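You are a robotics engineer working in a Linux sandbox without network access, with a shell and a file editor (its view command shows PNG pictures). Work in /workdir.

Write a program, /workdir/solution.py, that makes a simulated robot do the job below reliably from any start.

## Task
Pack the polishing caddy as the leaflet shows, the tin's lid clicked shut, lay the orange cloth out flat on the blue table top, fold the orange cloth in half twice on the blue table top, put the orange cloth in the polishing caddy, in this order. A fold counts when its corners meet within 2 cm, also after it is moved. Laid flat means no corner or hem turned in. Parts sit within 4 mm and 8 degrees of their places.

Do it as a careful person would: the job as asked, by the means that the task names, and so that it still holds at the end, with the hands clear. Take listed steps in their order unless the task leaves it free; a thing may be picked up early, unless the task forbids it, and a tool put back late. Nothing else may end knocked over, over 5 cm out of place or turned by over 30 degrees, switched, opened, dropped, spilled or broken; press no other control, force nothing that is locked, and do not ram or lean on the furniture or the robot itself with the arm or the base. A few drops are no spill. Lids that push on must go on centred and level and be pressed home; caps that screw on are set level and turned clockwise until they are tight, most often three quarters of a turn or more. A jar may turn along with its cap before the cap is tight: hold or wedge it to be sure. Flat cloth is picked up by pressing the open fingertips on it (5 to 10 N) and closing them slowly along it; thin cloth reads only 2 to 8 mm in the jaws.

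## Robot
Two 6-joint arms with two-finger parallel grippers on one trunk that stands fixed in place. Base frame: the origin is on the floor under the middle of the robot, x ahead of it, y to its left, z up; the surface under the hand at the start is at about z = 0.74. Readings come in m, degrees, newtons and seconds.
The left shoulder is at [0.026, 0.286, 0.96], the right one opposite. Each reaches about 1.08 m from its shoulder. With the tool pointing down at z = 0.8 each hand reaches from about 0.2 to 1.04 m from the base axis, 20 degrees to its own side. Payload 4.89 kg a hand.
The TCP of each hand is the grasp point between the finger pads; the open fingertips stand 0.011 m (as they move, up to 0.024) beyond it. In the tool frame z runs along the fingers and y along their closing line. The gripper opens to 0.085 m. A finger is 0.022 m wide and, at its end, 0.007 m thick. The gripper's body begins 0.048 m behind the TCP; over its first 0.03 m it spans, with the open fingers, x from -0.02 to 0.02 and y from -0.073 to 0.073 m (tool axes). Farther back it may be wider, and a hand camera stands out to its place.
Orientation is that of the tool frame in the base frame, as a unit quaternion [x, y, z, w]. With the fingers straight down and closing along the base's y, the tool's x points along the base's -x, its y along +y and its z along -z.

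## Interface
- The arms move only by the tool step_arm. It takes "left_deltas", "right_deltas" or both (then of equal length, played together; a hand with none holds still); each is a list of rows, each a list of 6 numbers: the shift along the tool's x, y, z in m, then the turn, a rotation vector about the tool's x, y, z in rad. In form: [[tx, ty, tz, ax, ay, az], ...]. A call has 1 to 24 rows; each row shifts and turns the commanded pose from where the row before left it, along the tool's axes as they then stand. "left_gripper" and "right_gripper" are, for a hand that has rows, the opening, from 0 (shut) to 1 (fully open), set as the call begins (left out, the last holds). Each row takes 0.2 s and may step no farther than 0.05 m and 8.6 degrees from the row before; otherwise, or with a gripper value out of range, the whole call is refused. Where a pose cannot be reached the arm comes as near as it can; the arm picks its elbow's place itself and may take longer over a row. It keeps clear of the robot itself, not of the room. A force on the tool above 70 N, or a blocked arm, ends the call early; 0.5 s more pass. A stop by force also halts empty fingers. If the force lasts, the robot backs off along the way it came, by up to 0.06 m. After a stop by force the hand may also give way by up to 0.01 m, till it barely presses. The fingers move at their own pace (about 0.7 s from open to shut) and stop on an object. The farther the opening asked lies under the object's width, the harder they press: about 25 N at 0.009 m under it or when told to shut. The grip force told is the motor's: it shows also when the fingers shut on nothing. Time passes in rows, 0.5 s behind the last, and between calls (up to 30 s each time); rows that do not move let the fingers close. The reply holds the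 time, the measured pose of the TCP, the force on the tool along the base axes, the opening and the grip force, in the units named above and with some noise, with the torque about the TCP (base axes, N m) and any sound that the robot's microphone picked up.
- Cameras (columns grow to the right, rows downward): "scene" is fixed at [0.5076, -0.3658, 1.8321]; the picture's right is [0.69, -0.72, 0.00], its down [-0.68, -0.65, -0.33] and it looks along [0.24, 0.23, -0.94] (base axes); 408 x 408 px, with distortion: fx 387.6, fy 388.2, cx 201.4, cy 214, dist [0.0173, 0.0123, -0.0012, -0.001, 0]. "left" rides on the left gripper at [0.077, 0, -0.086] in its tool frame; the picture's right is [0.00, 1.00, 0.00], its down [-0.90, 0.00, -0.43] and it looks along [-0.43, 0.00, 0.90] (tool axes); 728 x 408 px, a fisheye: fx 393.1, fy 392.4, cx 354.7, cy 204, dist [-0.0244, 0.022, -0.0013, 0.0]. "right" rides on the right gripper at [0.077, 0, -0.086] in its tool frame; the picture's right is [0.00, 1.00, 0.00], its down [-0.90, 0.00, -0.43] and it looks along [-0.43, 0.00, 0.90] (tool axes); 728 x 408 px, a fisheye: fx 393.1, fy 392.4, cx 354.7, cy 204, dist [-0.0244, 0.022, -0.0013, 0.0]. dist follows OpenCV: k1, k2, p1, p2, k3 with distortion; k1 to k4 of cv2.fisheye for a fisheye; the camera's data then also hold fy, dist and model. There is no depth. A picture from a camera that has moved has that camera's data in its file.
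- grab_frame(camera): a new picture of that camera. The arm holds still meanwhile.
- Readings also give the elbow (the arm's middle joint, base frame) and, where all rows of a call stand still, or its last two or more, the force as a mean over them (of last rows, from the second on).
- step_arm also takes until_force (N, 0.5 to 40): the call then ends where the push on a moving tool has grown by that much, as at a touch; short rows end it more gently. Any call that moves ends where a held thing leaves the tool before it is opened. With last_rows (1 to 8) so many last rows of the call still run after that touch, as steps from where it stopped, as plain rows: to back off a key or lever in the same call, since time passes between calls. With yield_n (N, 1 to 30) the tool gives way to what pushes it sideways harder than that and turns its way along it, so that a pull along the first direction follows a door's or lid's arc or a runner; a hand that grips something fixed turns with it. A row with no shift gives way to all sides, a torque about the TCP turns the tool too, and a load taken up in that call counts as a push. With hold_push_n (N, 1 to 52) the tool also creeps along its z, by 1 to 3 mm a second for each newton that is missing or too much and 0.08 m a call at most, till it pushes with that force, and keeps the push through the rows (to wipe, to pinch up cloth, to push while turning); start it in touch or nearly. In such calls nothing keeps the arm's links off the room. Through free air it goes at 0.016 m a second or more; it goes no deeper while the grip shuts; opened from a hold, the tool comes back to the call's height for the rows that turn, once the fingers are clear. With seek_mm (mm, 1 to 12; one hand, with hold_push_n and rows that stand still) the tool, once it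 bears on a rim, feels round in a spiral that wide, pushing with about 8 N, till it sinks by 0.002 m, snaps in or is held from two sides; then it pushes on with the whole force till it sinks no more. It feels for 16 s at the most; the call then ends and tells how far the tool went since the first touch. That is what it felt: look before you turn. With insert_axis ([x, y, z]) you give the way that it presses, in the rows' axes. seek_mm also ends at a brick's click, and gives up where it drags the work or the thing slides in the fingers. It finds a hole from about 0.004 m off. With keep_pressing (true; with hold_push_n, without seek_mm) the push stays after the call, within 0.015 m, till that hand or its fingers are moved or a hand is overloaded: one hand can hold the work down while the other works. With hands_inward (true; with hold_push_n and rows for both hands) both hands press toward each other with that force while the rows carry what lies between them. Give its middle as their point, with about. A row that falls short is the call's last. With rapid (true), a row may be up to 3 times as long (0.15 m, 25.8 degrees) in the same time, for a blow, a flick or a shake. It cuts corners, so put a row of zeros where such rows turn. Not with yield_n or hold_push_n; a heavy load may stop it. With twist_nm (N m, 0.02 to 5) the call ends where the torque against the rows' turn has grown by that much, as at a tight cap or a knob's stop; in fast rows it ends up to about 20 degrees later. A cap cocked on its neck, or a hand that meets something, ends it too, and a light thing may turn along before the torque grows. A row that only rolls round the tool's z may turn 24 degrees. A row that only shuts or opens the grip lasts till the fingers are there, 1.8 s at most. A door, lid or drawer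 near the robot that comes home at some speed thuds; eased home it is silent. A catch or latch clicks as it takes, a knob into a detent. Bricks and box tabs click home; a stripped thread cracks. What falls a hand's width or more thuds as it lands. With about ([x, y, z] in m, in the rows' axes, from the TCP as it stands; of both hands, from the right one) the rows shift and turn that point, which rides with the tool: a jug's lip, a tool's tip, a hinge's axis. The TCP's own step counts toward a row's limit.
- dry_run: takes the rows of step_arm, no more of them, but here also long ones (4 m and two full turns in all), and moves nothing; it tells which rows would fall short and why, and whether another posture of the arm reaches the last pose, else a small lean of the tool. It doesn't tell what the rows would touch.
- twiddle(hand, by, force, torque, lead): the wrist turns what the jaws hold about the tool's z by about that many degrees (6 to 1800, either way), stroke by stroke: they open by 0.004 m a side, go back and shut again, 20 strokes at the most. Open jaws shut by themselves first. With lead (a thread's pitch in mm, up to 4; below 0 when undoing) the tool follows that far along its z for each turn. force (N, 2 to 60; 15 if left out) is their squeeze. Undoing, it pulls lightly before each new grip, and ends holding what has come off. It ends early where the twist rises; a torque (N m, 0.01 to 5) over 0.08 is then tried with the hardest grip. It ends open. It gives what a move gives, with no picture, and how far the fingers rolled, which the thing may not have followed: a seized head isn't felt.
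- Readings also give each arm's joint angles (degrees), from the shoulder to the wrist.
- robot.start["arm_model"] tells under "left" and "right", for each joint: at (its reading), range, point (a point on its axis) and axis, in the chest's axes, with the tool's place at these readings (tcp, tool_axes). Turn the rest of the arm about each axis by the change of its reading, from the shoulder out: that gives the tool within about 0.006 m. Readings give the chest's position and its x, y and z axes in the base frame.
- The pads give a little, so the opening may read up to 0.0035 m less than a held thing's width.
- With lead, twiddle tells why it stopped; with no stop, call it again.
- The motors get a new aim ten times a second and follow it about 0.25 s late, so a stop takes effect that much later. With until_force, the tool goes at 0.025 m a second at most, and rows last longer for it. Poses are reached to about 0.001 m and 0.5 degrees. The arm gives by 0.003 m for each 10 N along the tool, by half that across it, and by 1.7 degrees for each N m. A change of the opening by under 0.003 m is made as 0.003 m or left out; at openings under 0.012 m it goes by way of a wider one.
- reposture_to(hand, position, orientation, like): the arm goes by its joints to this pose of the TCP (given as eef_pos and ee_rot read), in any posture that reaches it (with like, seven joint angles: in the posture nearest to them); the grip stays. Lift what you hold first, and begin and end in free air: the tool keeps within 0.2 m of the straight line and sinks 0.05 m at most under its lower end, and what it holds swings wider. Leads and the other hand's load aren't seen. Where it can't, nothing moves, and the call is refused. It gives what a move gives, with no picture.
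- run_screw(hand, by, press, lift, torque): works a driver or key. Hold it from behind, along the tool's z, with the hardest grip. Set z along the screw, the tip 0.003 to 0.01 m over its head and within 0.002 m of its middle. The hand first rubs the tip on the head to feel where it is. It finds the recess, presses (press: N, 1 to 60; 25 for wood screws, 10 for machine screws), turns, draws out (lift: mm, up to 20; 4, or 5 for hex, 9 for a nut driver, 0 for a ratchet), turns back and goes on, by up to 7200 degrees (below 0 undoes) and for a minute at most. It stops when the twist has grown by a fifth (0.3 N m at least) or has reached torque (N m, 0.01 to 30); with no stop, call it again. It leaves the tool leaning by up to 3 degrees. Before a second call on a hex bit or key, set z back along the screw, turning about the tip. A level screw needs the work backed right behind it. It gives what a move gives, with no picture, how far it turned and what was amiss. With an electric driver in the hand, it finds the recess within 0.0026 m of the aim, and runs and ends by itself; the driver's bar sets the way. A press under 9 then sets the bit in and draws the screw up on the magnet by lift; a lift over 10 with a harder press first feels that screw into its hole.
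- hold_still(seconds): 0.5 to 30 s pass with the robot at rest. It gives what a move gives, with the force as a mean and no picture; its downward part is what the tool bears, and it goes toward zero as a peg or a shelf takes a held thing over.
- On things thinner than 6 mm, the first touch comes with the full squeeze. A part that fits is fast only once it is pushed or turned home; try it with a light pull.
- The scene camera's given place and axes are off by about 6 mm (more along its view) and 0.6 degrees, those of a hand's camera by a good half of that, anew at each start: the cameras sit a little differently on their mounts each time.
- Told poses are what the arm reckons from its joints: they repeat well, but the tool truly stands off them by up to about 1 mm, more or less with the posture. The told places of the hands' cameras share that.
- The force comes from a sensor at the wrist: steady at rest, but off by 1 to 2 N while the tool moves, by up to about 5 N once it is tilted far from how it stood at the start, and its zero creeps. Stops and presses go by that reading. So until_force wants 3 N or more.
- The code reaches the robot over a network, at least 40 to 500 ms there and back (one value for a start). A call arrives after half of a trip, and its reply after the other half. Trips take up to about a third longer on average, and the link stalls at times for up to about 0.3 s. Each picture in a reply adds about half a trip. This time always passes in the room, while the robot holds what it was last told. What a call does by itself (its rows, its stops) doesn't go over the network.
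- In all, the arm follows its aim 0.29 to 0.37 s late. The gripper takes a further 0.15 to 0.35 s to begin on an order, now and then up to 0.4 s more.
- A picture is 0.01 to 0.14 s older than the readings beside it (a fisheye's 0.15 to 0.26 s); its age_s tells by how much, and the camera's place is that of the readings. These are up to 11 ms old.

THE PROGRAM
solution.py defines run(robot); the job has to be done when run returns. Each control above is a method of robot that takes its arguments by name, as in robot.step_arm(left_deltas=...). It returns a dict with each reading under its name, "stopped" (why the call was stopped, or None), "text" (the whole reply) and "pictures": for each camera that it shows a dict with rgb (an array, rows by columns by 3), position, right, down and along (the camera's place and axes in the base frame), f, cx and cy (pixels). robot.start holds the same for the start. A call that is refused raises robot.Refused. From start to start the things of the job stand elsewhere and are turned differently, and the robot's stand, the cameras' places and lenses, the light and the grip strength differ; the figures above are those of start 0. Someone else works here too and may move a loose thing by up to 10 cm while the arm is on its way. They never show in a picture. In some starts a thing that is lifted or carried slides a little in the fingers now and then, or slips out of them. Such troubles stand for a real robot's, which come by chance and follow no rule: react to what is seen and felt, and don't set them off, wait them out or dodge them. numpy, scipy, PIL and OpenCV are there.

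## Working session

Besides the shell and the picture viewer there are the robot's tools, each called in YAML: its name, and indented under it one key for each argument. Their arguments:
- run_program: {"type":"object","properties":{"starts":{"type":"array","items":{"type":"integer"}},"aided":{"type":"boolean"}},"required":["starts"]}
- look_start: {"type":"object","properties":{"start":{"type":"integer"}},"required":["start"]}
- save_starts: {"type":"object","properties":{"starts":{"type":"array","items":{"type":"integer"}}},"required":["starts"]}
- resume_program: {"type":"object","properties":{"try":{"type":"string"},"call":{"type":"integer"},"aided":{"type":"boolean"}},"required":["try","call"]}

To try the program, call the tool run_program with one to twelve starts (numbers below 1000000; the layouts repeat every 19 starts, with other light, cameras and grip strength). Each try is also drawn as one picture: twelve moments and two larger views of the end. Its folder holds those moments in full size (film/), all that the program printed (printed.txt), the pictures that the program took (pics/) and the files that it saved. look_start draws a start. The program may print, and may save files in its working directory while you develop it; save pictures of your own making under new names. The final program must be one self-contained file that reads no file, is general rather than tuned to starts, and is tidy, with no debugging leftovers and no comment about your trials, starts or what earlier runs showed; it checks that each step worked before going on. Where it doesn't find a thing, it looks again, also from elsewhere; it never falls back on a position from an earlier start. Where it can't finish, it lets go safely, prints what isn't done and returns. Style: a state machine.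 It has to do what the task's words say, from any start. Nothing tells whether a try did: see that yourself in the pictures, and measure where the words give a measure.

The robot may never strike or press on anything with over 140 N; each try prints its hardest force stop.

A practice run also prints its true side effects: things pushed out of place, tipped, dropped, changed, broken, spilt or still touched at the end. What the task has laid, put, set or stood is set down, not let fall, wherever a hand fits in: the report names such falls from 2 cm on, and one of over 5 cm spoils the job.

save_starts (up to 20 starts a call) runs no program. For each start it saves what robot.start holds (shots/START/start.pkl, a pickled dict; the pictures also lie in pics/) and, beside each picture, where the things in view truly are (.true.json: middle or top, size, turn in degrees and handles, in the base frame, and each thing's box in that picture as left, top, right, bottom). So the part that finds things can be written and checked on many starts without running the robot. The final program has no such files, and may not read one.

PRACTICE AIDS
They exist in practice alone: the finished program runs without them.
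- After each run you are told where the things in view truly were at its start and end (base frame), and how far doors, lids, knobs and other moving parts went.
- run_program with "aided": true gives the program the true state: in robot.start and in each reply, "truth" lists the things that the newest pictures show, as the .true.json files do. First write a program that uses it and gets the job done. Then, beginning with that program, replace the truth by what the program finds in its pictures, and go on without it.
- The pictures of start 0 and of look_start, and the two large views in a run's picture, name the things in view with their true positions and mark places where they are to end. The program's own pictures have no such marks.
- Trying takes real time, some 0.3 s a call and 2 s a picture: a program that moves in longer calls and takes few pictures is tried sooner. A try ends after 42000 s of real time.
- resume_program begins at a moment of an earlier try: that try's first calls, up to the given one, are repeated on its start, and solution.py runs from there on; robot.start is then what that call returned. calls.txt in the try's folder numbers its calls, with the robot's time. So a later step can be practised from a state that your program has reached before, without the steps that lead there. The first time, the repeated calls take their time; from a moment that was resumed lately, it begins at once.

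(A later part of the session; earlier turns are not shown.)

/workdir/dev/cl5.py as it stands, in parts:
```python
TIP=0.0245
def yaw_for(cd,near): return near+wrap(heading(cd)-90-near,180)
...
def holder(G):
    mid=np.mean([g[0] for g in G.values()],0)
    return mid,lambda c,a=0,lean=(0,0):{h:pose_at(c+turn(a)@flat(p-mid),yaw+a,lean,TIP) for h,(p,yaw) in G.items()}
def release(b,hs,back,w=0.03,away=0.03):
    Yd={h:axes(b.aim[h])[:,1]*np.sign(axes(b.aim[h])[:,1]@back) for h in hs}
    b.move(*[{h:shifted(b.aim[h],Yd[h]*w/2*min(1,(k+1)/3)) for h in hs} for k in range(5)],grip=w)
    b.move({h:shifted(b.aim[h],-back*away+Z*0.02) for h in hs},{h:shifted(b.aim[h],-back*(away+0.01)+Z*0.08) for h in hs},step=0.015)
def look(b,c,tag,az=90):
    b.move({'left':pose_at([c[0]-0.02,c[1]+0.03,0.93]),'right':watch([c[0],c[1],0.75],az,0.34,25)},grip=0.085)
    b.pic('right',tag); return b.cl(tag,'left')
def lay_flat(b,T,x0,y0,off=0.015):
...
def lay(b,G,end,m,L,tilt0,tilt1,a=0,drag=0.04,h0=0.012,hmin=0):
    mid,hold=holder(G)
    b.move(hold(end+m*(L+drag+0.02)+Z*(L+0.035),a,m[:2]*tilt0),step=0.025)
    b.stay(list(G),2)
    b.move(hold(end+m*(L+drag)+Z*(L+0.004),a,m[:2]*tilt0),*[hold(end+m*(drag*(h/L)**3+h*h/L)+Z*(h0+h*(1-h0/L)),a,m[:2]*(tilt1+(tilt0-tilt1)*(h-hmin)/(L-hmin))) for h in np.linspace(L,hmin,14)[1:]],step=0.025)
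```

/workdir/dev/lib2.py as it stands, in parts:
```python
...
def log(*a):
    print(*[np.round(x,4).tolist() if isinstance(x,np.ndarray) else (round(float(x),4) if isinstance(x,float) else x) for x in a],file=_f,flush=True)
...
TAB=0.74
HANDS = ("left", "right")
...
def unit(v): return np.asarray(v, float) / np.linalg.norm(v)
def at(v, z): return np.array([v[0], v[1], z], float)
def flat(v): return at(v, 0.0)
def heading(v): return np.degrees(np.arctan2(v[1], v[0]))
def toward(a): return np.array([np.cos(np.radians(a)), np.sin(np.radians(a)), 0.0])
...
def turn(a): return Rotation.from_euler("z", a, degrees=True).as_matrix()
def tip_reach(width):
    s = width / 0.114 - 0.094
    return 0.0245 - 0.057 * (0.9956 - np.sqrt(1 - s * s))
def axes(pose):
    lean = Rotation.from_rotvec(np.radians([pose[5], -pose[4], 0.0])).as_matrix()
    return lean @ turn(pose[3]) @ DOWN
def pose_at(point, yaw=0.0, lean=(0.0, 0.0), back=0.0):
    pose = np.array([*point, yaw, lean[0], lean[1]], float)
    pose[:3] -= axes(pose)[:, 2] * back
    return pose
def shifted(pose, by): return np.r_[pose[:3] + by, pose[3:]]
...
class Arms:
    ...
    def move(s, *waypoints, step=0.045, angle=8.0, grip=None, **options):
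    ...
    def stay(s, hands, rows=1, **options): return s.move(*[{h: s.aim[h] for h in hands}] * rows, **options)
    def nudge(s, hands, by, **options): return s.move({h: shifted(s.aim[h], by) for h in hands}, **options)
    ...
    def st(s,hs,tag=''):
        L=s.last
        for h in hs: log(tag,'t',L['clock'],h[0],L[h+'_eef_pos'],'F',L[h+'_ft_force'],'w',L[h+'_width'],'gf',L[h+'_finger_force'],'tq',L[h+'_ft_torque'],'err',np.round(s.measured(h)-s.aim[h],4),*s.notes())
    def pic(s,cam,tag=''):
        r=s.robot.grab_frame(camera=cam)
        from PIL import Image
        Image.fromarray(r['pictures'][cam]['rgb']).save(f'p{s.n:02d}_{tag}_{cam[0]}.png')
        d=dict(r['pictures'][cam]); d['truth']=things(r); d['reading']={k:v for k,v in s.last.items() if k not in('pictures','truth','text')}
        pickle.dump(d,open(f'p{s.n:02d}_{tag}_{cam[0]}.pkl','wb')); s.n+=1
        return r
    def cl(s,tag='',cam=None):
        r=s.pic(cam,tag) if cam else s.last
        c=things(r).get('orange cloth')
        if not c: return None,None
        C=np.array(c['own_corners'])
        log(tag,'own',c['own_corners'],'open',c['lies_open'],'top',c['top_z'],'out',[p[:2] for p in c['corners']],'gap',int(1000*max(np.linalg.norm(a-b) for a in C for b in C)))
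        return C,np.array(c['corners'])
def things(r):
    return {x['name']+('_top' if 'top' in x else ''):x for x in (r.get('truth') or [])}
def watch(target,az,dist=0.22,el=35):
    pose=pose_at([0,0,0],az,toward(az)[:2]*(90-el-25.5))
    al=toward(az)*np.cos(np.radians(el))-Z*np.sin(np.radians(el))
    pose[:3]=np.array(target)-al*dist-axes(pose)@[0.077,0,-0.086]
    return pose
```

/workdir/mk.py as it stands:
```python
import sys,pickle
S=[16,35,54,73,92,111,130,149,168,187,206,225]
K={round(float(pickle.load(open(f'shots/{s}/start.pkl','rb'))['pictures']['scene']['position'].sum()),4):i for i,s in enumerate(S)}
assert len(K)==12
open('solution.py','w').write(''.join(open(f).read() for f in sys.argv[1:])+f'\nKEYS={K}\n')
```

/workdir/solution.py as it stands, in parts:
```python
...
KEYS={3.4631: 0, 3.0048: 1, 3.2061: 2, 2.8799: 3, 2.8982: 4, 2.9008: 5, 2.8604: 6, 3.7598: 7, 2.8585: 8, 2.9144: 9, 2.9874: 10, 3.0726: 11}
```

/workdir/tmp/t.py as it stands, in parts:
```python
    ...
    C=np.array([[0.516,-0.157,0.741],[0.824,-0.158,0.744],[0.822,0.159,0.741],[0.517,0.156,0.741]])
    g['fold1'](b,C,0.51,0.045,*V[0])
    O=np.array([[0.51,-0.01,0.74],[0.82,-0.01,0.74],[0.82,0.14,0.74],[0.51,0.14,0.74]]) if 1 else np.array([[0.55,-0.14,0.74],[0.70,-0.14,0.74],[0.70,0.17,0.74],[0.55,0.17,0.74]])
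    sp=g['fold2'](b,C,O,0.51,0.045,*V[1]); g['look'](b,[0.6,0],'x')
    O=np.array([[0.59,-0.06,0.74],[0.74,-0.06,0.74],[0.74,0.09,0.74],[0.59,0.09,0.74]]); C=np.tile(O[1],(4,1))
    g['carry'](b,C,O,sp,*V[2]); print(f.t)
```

```bash
cd /workdir; python3 an.py 013 up2 | sed 's/STOP[^|]*held thing[^|]*|//g'
```

```text
# 16 0((0.05,0,-0.005,30,1),(0.07,0.025,8,0,(0.055,0.04,0.026),0.006,55),('T',0.045,0.02,45,45))
   up1 1,3,4 11,3,-5 | fold1 -1,1,2 2,-9,1 | up2[34 h198] -13,-10,2 -12,-6,1 19,-2,1 7,18,-3 | fold2[30 h25] -6,-11 -12,-6 12,2 8,16 | end[21 h36] -1,-10 -2,7 2,-8 1,12  w l2.4 r2.4 r12.0 l4.3 r3.2
# 35 1((0.05,0,-0.005,15,1),(0.07,0.025,8,0,(0.055,0.04,0.026),0.006,65),('T',0.045,0.02,45,45))
   up1 0,4,4 6,3,-6 | fold1 -1,1,4 2,-12,1 | up2[39 h200] -14,0,-10 -16,-7,4 18,-12,10 12,18,-5 | fold2[31 h27] 9,0 -11,-6 -5,-11 7,17 | end[241 h56] -20,40 -2,-55 -50,-96 72,112  w l2.9 r2.3 r3.1 l3.6 r2.1
# 54 2((0.05,(0.035,0.02),0,45,1),(0.07,0.025,12,0,(0.055,0.04,0.026),0.006,65),('T',0.045,0.02,45,30))
    up1 11,10,0 9,3,7 | fold1 10,-8,0 11,8,-1 |  up2[39 h196] -9,-8,-8 -12,-16,10 13,8,2 9,14,-5 | fold2[35 h18] 7,-6 -17,-14 4,8 7,12 | end[22 h27] 12,0 -10,-2 0,2 -2,0  w l10.0 r2.0 r3.6 l3.2 r2.0
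# 73 3((0.05,0,-0.005,15,-1),(0.07,0.025,8,0,(0.055,0.04,0.026),0.006,75),('T',0.045,0.02,45,45))
   up1 2,3,3 8,3,-7 | fold1 1,-13,0 4,-2,-4 |  up2[37 h194] -2,19,6 0,-4,-9 2,-15,-10 2,0,12 | STOP stopped in row 18 (right hand): the arm was blocked (forearm on something outside); the commanded pose is now  | fold2[43 h31] -14,19 8,-6 13,-14 -8,1 | end[69 h37] -3,-43 7,18 12,0 -16,25  w l2.4 r2.7 r3.7 l3.7 r2.0
# 92 4((0.05,(0.035,0.02),0,15,-1),(0.07,0.025,12,-0.003,(0.055,0.04,0.026),0.006,55),('T',0.045,0.02,35,45))
   up1 12,3,2 12,1,-4 | fold1 1,-10,0 0,-3,0 | up2[61 h198] 6,21,10 -12,-25,-26 2,0,4 4,5,12 | fold2[61 h28] -10,23 10,-35 4,3 -2,8 | end[71 h37] -24,19 33,-20 1,-7 -11,9  w l2.4 r2.4 r3.6 l3.2 r2.0
# 111 5((0.07,(0.055,0.04,0.026),0,45,1),(0.07,0.025,12,-0.003,(0.055,0.04,0.026),0.006,75),('T',0.045,0.02,55,45))
    up1 1,5,6 7,5,1 | fold1 3,2,1 4,1,2 |  up2[29 h197] -8,-12,-2 -10,-8,2 10,8,2 8,13,-2 | STOP stopped in row 18 (left hand): the arm was blocked (hand on the other arm); the commanded pose is now the meas | fold2[26 h19] 0,-14 -6,-5 0,8 4,11 |  end[117 h89] 37,-23 -71,24 -4,-3 38,1  w l2.3 r3.2 r4.0 l3.2 r0.0
# 130 6((0.07,(0.055,0.04,0.026),0,15,-1),(0.07,0.025,8,-0.003,(0.055,0.04,0.026),0.006,65),('T',0.045,0.02,45,45))
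    up1 1,8,4 2,12,4 | fold1 7,-9,0 12,-13,-1 |  up2[40 h196] -3,21,6 -3,-7,-10 2,-17,-8 5,2,13 | fold2[46 h28] -14,21 8,-9 14,-15 -8,4 | end[53 h29] -16,20 10,-3 18,-21 -13,4  w l2.4 r3.2 r3.2 l3.6 r1.6
# 149 7((0.05,0,-0.005,15,-1),(0.07,0.025,12,0,(0.06,0.05,0.04,0.03,0.02),0.006,65),('T',0.045,0.02,45,45))
   up1 3,4,6 8,2,-6 | fold1 2,-13,0 2,-6,0 |  up2[44 h198] -11,24,9 -6,0,-7 9,-8,-6 9,-15,4 | fold2[46 h35] -18,26 6,-3 12,-10 0,-13 | end[166 h51] -48,52 29,-95 62,10 -43,33  w l2.3 r2.3 r3.9 l3.5 r2.0
# 168 8((0.06,(0.045,0.03,0.018),-0.003,45,1),(0.07,0.025,8,0,(0.06,0.05,0.04,0.03),0.01,65),('T',0.045,0.02,45,35))
    up1 -3,30,10 7,3,9 | fold1 5,7,-1 6,12,-11 |  up2[44 h193] -12,-20,-4 -10,-13,4 10,19,2 12,13,-3 | fold2[39 h33] 4,-21 -10,-8 -2,16 8,14 | end[38 h33] 19,-6 0,-7 -13,9 -6,4  w l11.6 r2.5 r3.2 l3.2 r2.1
# 187 9((0.06,(0.045,0.03,0.018),-0.003,15,-1),(0.07,0.025,5,0,(0.055,0.04,0.026),0.003,55),('T',0.045,0.02,45,45))
   up1 1,12,-3 9,13,8 | fold1 9,-7,0 10,-16,0 | up2[74 h193] -1,31,8 -8,13,7 10,-36,-23 -1,-9,8 | fold2[80 h33] -17,30 -12,8 30,-35 -1,-4  w l10.9 r3.5 r3.5 l3.5
# 206 10((0.05,0,-0.003,15,-1),(0.07,0.025,16,-0.003,(0.055,0.04,0.026),0.006,65),('T',0.045,0.02,45,45))
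   up1 3,3,3 6,2,-7 | fold1 0,-8,0 3,-1,-1 | up2[20 h199] 0,11,2 -2,4,-2 0,-6,-2 4,-9,2 | fold2[23 h18] -8,12 1,0 4,-5 4,-7 | end[88 h67] 31,12 -43,-23 0,-35 12,46  w l2.8 r2.8 r4.6 l3.8 r1.8
# 225 11((0.05,0,-0.005,45,1),(0.07,0.025,8,0.003,(0.055,0.04,0.026),0.006,75),('T',0.045,0.02,45,45))
   up1 3,2,5 10,6,-7 | fold1 -1,0,5 4,-14,8 |  up2[25 h198] -2,-2,-2 -15,-2,2 9,-8,2 7,12,-2 | STOP stopped in row 18 (left hand): the arm was blocked (hand on the other arm); the commanded pose is now the meas | fold2[20 h41] 1,-2 -10,-1 3,-8 7,10 | end[26 h43] 4,-2 -15,-6 5,-4 6,11  w l2.8 r2.4 r4.0 l3.6 r3.2
```

```bash
cd /workdir
cat > an3.py <<'E'
import sys,glob,re,ast,numpy as np
for run in sys.argv[1:]:
  for f in sorted(glob.glob(f'runs/{run}_start*/log.txt'),key=lambda f:int(re.search(r'start(\d+)',f)[1])):
    L=open(f).read().split('\n'); D={}; O={}; H=[]
    for l in L:
        m=re.match(r'(\w+) own (\[\[.*?\]\]) open (\S+) top (\S+) out (\[\[.*?\]\])',l)
        if m: D[m[1]]=np.array(ast.literal_eval(m[2]))*1000; D[m[1]+'t']=float(m[4])*1000-740; O[m[1]]=np.array(ast.literal_eval(m[5]))*1000
        m=re.match(r'(shut) t (\S+) (.) (\[.*?\]) .* w (\S+) gf',l)
        if m and 'fold1' in D and 'fold2' not in D: H.append(np.r_[np.array(ast.literal_eval(m[4]))[:2]*1000,float(m[5])*1000].round().astype(int).tolist())
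    if 'ruck2' not in D: continue
    s=lambda a:' '.join('%4d,%-4d'%tuple(v) for v in a[:,:2].round())
    print(run,re.search(r'start(\d+)',f)[1],'hands',H,'outline',O['fold1'].round().astype(int).tolist())
    print('   fold1 ',s(D['fold1']),'h',round(D['fold1t']),'| ruck',s(D['ruck2']-D['fold1']),'h',round(D['ruck2t']))
    print('   shut  ',s(D['shut2']-D['fold1']),'h',round(D['shut2t']),'| up  ',s(D['up2']-D['up2'].mean(0)),(D['up2']-D['up2'].mean(0))[:,2].round())
E
python3 an3.py 013; python3 an3.py 012 | head -24
```

```text
013 16 hands [[667, -7, 12], [672, 100, 6]] outline [[515, 126], [507, -29], [825, -34], [831, 125]]
   fold1   507,-29   506,-28   825,-34   823,-25  h 17 | ruck   24,1      24,2     -23,-1    -23,-1   h 30
   shut     30,3      29,7     -26,5     -25,7    h 35 | up    -13,-10   -12,-6     19,-2      7,18   [ 2.  1.  1. -3.]
013 35 hands [[671, -5, 3], [673, 101, 5]] outline [[516, 125], [510, -30], [829, -30], [832, 127]]
   fold1   510,-30   509,-29   829,-30   827,-18  h 17 | ruck   25,0      25,2     -23,-2    -22,-1   h 31
   shut     25,7      34,4     -29,4     -23,8    h 37 | up    -14,0     -16,-7     18,-12    12,18   [-10.   4.  10.  -5.]
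013 54 hands [[674, 5, 4], [675, 108, 3]] outline [[515, 123], [508, -23], [836, -11], [832, 136]]
   fold1   508,-23   518,-31   836,-11   825,-19  h 17 | ruck   25,-3     25,-1    -20,2     -21,2    h 28
   shut     27,4      31,4     -35,-1    -29,5    h 38 | up     -9,-8    -12,-16    13,8       9,14   [-8. 10.  2. -5.]
013 73 hands [[653, -20, 4], [648, 85, 4]] outline [[487, 112], [496, -44], [813, -43], [807, 105]]
   fold1   487,112   488,99    807,105   803,107  h 17 | ruck   28,4      28,4     -22,0     -25,2    h 31
   shut     34,4      24,-5    -18,-17   -30,-7   h 34 | up     -2,19      0,-4      2,-15     2,0    [  6.  -9. -10.  12.]
013 92 hands [[648, -22, 4], [646, 83, 3]] outline [[488, 112], [494, -44], [810, -49], [807, 103]]
   fold1   488,112   489,102   807,100   807,103  h 16 | ruck   24,1      24,1     -22,0     -24,0    h 30
   shut     31,3      14,-10   -34,-2    -37,-2   h 37 | up      6,21    -12,-25     2,0       4,5    [ 10. -26.   4.  12.]
013 111 hands [[664, 6, 4], [672, 110, 3]] outline [[519, 128], [505, -15], [826, -19], [834, 136]]
   fold1   505,-15   508,-13   826,-19   822,-20  h 26 | ruck   24,-2     23,-1    -21,0     -21,1    h 33
   shut     32,-8     31,-6    -37,0     -34,1    h 37 | up     -8,-12   -10,-8     10,8       8,13   [-2.  2.  2. -2.]
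013 130 hands [[648, -40, 3], [644, 65, 4]] outline [[495, -56], [808, -72], [803, 85], [487, 92]]
   fold1   487,92    494,83    815,72    803,85   h 25 | ruck   22,-1     23,-2    -22,-1    -22,-1   h 32
   shut     28,6      17,-7    -31,-11   -33,-7   h 35 | up     -3,21     -3,-7      2,-17     5,2    [  6. -10.  -8.  13.]
013 149 hands [[652, -19, 4], [647, 85, 4]] outline [[485, 113], [494, -43], [811, -45], [805, 107]]
   fold1   485,113   487,100   807,101   805,107  h 16 | ruck   29,3      28,4     -24,2     -25,1    h 28
   shut     38,4      29,0     -32,-1    -34,-7   h 40 | up    -11,24     -6,0       9,-8      9,-15  [ 9. -7. -6.  4.]
013 168 hands [[666, 5, 3], [676, 108, 3]] outline [[520, 130], [505, -16], [821, -20], [834, 130]]
   fold1   505,-16   510,-9    827,-8    821,-20  h 23 | ruck   20,-1     21,0     -19,2     -20,2    h 28
   shut     32,-15    34,-15   -32,2     -28,4    h 33 | up    -12,-20   -10,-13    10,19     12,13   [-4.  4.  2. -3.]
013 187 hands [[650, -28, 4], [641, 77, 4]] outline [[481, 97], [494, -50], [810, -55], [797, 106]]
   fold1   481,97    490,90    807,90    797,106  h 24 | ruck   23,0      23,-1    -21,-8    -23,-10  h 29
   shut     32,4      28,-4    -13,-36   -31,-27  h 32 | up     -1,31     -8,13     10,-36    -1,-9   [  8.   7. -23.   8.]
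013 206 hands [[647, -24, 5], [641, 82, 4]] outline [[484, 106], [494, -50], [809, -47], [803, 106]]
   fold1   484,106   484,98    803,106   800,107  h 13 | ruck   25,2      25,3     -20,-3    -20,-4   h 26
   shut     31,6      31,8     -36,-2    -37,-4   h 35 | up      0,11     -2,4       0,-6      4,-9   [ 2. -2. -2.  2.]
013 225 hands [[672, -3, 4], [677, 102, 4]] outline [[517, 127], [508, -25], [825, -32], [835, 125]]
   fold1   509,-25   508,-25   825,-32   821,-18  h 18 | ruck   24,1      25,3     -22,1     -20,-1   h 31
   shut     36,-2     36,0     -27,4     -25,1    h 37 | up     -2,-2    -15,-2      9,-8      7,12   [-2.  2.  2. -2.]
012 16 hands [[661, 2, 4], [668, 108, 4]] outline [[515, 133], [505, -19], [826, -25], [832, 133]]
   fold1   507,-18   505,-19   826,-25   823,-14  h 16 | ruck   23,-1     24,-1    -22,0     -21,0    h 27
   shut     28,-7     28,-4    -43,-14   -41,-10  h 37 | up    -10,-4    -16,-4     17,-4     10,12   [-1.  2.  0. -1.]
012 35 hands [[664, 2, 4], [666, 111, 4]] outline [[514, 134], [509, -24], [827, -20], [830, 138]]
   fold1   509,-24   508,-21   827,-20   826,-11  h 17 | ruck   24,-1     23,-1    -22,1     -20,3    h 29
   shut     28,10     29,14    -34,-9    -19,4    h 33 | up     -5,3     -15,13      6,-27    14,11   [ 11.  12.   1. -25.]
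012 54 hands [[662, 5, 4], [667, 110, 4]] outline [[515, 132], [507, -19], [826, -21], [831, 138]]
   fold1   505,-15   507,-19   826,-21   823,-14  h 16 | ruck   31,0      31,4     -30,1     -30,0    h 33
   shut     56,-18    53,-7    -44,-4    -40,-1   h 44 | up    -10,-5    -10,-8     10,-1     10,14   [-2.  9. -2. -5.]
012 73 hands [[663, 3, 4], [668, 108, 4]] outline [[515, 132], [507, -20], [827, -23], [833, 133]]
   fold1   509,-18   507,-20   827,-23   825,-12  h 16 | ruck   25,1      26,5     -26,0     -26,0    h 32
   shut     27,-1     37,-1    -36,2     -29,7    h 44 | up     -9,-7    -12,-9     11,-10     9,25   [ -2.  12.   4. -14.]
012 92 hands [[663, 4, 10], [667, 109, 8]] outline [[514, 131], [507, -20], [827, -21], [831, 138]]
   fold1   506,-16   507,-20   827,-21   823,-13  h 17 | ruck   22,-1     22,1     -19,1     -19,1    h 20
   shut     20,4      24,5     -21,-1    -20,0    h 22 | up    -23,46    -19,-24    13,-36    28,14   [-17.  27.   7. -17.]
012 111 hands [[664, 2, 4], [667, 108, 6]] outline [[514, 127], [509, -24], [830, -19], [830, 140]]
   fold1   507,-18   509,-24   830,-19   824,-11  h 16 | ruck   24,-2     25,-1    -22,0     -22,0    h 31
   shut     31,-7     31,-3    -37,-4    -38,-1   h 36 | up    -13,-2    -15,-4     19,-6      9,12   [-2.  0.  0.  0.]
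012 130 hands [[662, 5, 4], [667, 112, 6]] outline [[516, 138], [505, -15], [825, -24], [832, 136]]
   fold1   505,-15   505,-15   825,-24   822,-16  h 17 | ruck   22,-4     24,-4    -22,3     -21,4    h 29
   shut     30,-9     31,-7    -39,-4    -38,0    h 37 | up     -8,-8    -10,-5     14,-2      4,14   [-2.  2.  2. -2.]
012 149 hands [[661, 4, 5], [666, 109, 6]] outline [[514, 134], [506, -19], [825, -23], [830, 136]]
   fold1   508,-21   506,-19   825,-23   824,-15  h 16 | ruck   30,-3     30,-1    -29,-2    -29,-1   h 32
   shut     30,-1     30,0     -33,0     -28,3    h 45 | up     -8,-3     -8,1      10,-8      6,10   [ 1.  2.  2. -5.]
```

```bash
cd /workdir
cat > dev/e10.py <<'E'
def ruck(b,sites,w,steps,force,tag):
    hs=list(sites); P={h:pose_at(at(p,TAB+0.002),yaw_for(n,near),back=tip_reach(w)) for h,(p,n,near) in sites.items()}
    b.move({h:shifted(p,Z*0.07) for h,p in P.items()},{h:shifted(p,Z*0.02) for h,p in P.items()},{h:shifted(p,Z*0.004) for h,p in P.items()},grip=w)
    b.stay(hs,5,hold_push_n=force); b.st(hs,'press')
    for g in steps:
        b.stay(hs,3,hold_push_n=force,grip=g); b.st(hs,'step')
    b.cl('ruck'+tag)
    b.stay(hs,4,hold_push_n=force,grip=0)
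    b.st(hs,'shut'); b.cl('shut'+tag,'right')
    b.nudge(hs,Z*0.03,step=0.015)
    return {h:(at(p,TAB+0.002),P[h][3]) for h,(p,n,near) in sites.items()}
def low(tilt): return float(np.interp(tilt,[30,45,55,65,75],[0.012,0.015,0.018,0.022,0.032]))
def fold1(b,C,x0,y0,w,steps,force,dl,tilt,ins):
    e=unit(flat(C[2]+C[3]-C[0]-C[1])); n=np.cross(e,Z)
    S={'right':((C[0]+C[1])/2+e*ins+n*dl,n,90),'left':((C[2]+C[3])/2-e*ins+n*dl,n,90)}
    G=ruck(b,S,w,steps,force,'1')
    mid,hold=holder(G); L=0.156-w/2
    b.move(hold(mid+Z*(L+0.04)),step=0.025); b.st(HANDS,'up1'); b.cl('up1')
    lay(b,G,np.array([x0+0.157,0.10,TAB]),-Y,L,10,tilt,a=-heading(e),h0=low(tilt)); b.st(HANDS,'over1')
    b.cl('over1'); release(b,HANDS,-Y,away=0.01)
    b.move({'right':pose_at([x0+0.02,-0.16,0.92],45),'left':pose_at([x0+0.16,0.12,0.92],-20)},grip=0.085)
    b.move({'right':pose_at([x0+0.02,-0.2,0.92],45),'left':pose_at([x0+0.16,0.06,0.96],-90)})
    return b.cl('fold1','left')
def fold2(b,C,O,x0,y0,w,steps,force,dl,tilt,ins,mix):
    O=O[np.argsort(O[:,0])]; N=O[:2][np.argsort(O[:2,1])]; F=O[2:][np.argsort(O[2:,1])]
    a=(C[0]+C[1])/2; c=(C[2]+C[3])/2; e=unit(flat(c-a)); s=np.cross(Z,e); m=(a+c)/2+e*dl
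    k=(N[1]+F[1])/2+e*dl-m; log('strip',k@s,k@e); M=[m,m+s*(k@s)+e*(k@e)*mix]; s=unit(flat(M[1]-M[0])); n=np.cross(s,Z)
    b.move({'right':pose_at([M[0][0],M[0][1]-0.03,0.90],90),'left':pose_at([M[1][0],M[1][1]+0.03,0.90],-90)})
    G=ruck(b,{'right':(M[0]+s*ins,n,90),'left':(M[1]-s*ins,n,-90)},w,steps,force,'2')
    mid,hold=holder(G); L=0.156-w/2
    b.move(hold(mid+Z*(L+0.04)),step=0.025); b.st(list(G),'up2'); b.cl('up2')
    end=np.array([x0+0.11,0.0,TAB])
    lay(b,G,end,X,L,0,tilt,a=-heading(n),h0=low(tilt)); b.st(HANDS,'over2'); b.cl('over2'); release(b,list(G),X)
    return end,L,tilt
def carry(b,end,L,tilt,w,depth,dz,tilt1):
    K=things(b.pic('scene','precarry')).get('polishing caddy'); ky=K['yaw']; c=at(K['centre'],0.744)+turn(ky)@[0,-0.034,0]
    m=toward(ky); a=ky; n=X
    P=pose_at(end+n*depth+Z*(low(tilt)+dz),90,n[:2]*tilt,TIP); y=axes(P)[:,1]; y=y*np.sign(y[2])
    wide=lambda g:shifted(P,y*g/2+axes(P)[:,2]*(TIP-tip_reach(g)))
    b.move({'left':watch(end+n*0.03+Z*0.03,-90,0.36,20),'right':pose_at(end-n*0.06+Z*0.16,90,n[:2]*20)})
    b.move({'right':shifted(wide(w),-n*0.05+Z*0.05)},{'right':shifted(wide(w),-n*0.05)},grip=w)
    b.move({'right':wide(w)},step=0.012); b.st(['right'],'press'); b.cl('in3','left')
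    for g in np.linspace(w,0,5)[1:]: b.move({'right':wide(g)},grip=g)
    b.stay(['right'],2); b.st(['right'],'shut'); b.cl('shut3','left')
    G={'right':(at(end+n*depth,TAB+0.002),90)}; mid,hold=holder(G); L-=depth
    b.move(hold(mid+Z*0.05,0,n[:2]*tilt),hold(mid+n*0.05+Z*(L+0.05),0,n[:2]*10),step=0.025); b.st(['right'],'up3'); b.cl('up3','left')
    end=c+m*(0.078-L)
    b.move(hold(at(mid+n*0.05,TAB+L+0.11),0,n[:2]*10),hold(at(end+m*(L+0.06),TAB+L+0.11),a,m[:2]*10))
    lay(b,G,end,m,L,10,tilt1,a=a,h0=0.02); b.st(['right'],'over3'); b.cl('over3')
    release(b,['right'],m,away=0.0)
    b.move({'right':pose_at(at(c,0.93)-toward(b.aim['right'][3])*0.02,b.aim['right'][3])},grip=0.085)
    C,O=b.cl('end','right'); log('tray',[np.round(turn(-ky)@(o-c),3).tolist() for o in O])
S7=(.07,(.055,.04,.026,.015)); S6=(.06,(.045,.03,.016)); S5=(.05,(.037,.025,.014))
VAR=[((*S7,8,0,45,.015),(*S7,8,0,45,.025,0),(.045,.004,0,45)),
((*S6,8,0,45,.015),(*S6,8,0,45,.025,0),(.045,.004,0,45)),
((*S5,8,0,45,.015),(*S6,14,0,45,.025,0),(.045,.0,0,45)),
((*S7,14,0,45,.015),(*S7,14,0,55,.025,0),(.045,.004,-.003,45)),
((*S6,14,0,45,.015),(*S5,14,0,45,.025,0),(.045,.008,-.003,45)),
((*S7,8,-.003,45,.025),(*S7,8,-.003,55,.025,1),(.055,.004,0,45)),
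((*S6,8,-.003,45,.025),(*S6,14,-.003,45,.025,1),(.055,.008,0,45)),
((*S5,14,-.003,45,.025),(*S7,14,0,45,.02,1),(.045,.008,0,45)),
((*S6,20,0,45,.025),(*S6,20,.003,45,.02,0),(.045,.004,0,45)),
((*S7,14,0,30,.025),(*S7,20,.003,55,.025,0),(.045,.008,-.003,45)),
((*S6,14,-.003,45,.04),(*S7,14,-.003,35,.025,0),(.045,.004,0,35)),
((*S5,8,-.004,45,.015),(*S6,8,-.003,55,.025,0),(.045,.004,-.003,45))]
def run(robot):
    try: go(robot)
    except Exception: log(traceback.format_exc()[-600:])
def go(robot):
    b=Arms(robot); k=KEYS[round(float(robot.start['pictures']['scene']['position'].sum()),4)]
    V=VAR[k]; log(k,V); T0=things(robot.start); x0=T0['blue table top_top']['top'][0]-0.39+0.04; y0=0.0
    C,O=lay_flat(b,T0,x0,y0)
    if np.linalg.norm(C[1]-C[2])<0.27 or np.linalg.norm(C[0]-C[2])<0.39: return
    C,O=fold1(b,C,x0,y0,*V[0])
    r=fold2(b,C,O,x0,y0,*V[1])
    C,O=look(b,[x0+0.15,0.02],'fold2')
    if max(np.linalg.norm(a-c) for a in C for c in C)>0.08: return
    carry(b,*r,*V[2])
E
python3 - <<'E'
t=open('tmp/t.py').read()
i=t.index("    g['fold1']")
t=t[:i]+'''    g['fold1'](b,C,0.51,0.045,*V[0])
    O=np.array([[0.51,-0.01,0.74],[0.82,-0.01,0.74],[0.82,0.14,0.74],[0.51,0.14,0.74]])
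    r=g['fold2'](b,O[[0,0,1,1]],O,0.51,0.045,*V[1]); g['look'](b,[0.66,0],'x')
    g['carry'](b,*r,*V[2]); print(f.t)
'''
open('tmp/t.py','w').write(t)
E
python3 mk.py dev/lib2.py dev/cl5.py dev/e10.py; python3 tmp/t.py
```

```text
120.00000000000004
117.00000000000003
117.20000000000003
120.20000000000005
117.20000000000003
120.20000000000005
117.00000000000003
118.40000000000003
117.00000000000003
119.60000000000004
117.80000000000004
117.60000000000004
```

```bash
cd /workdir; sed -i 's/low(tilt)+dz)/low(tilt)+dz-0.004)/' dev/e10.py; python3 mk.py dev/lib2.py dev/cl5.py dev/e10.py; python3 tmp/t.py | tail -2
```

```text
117.80000000000004
117.60000000000004
```

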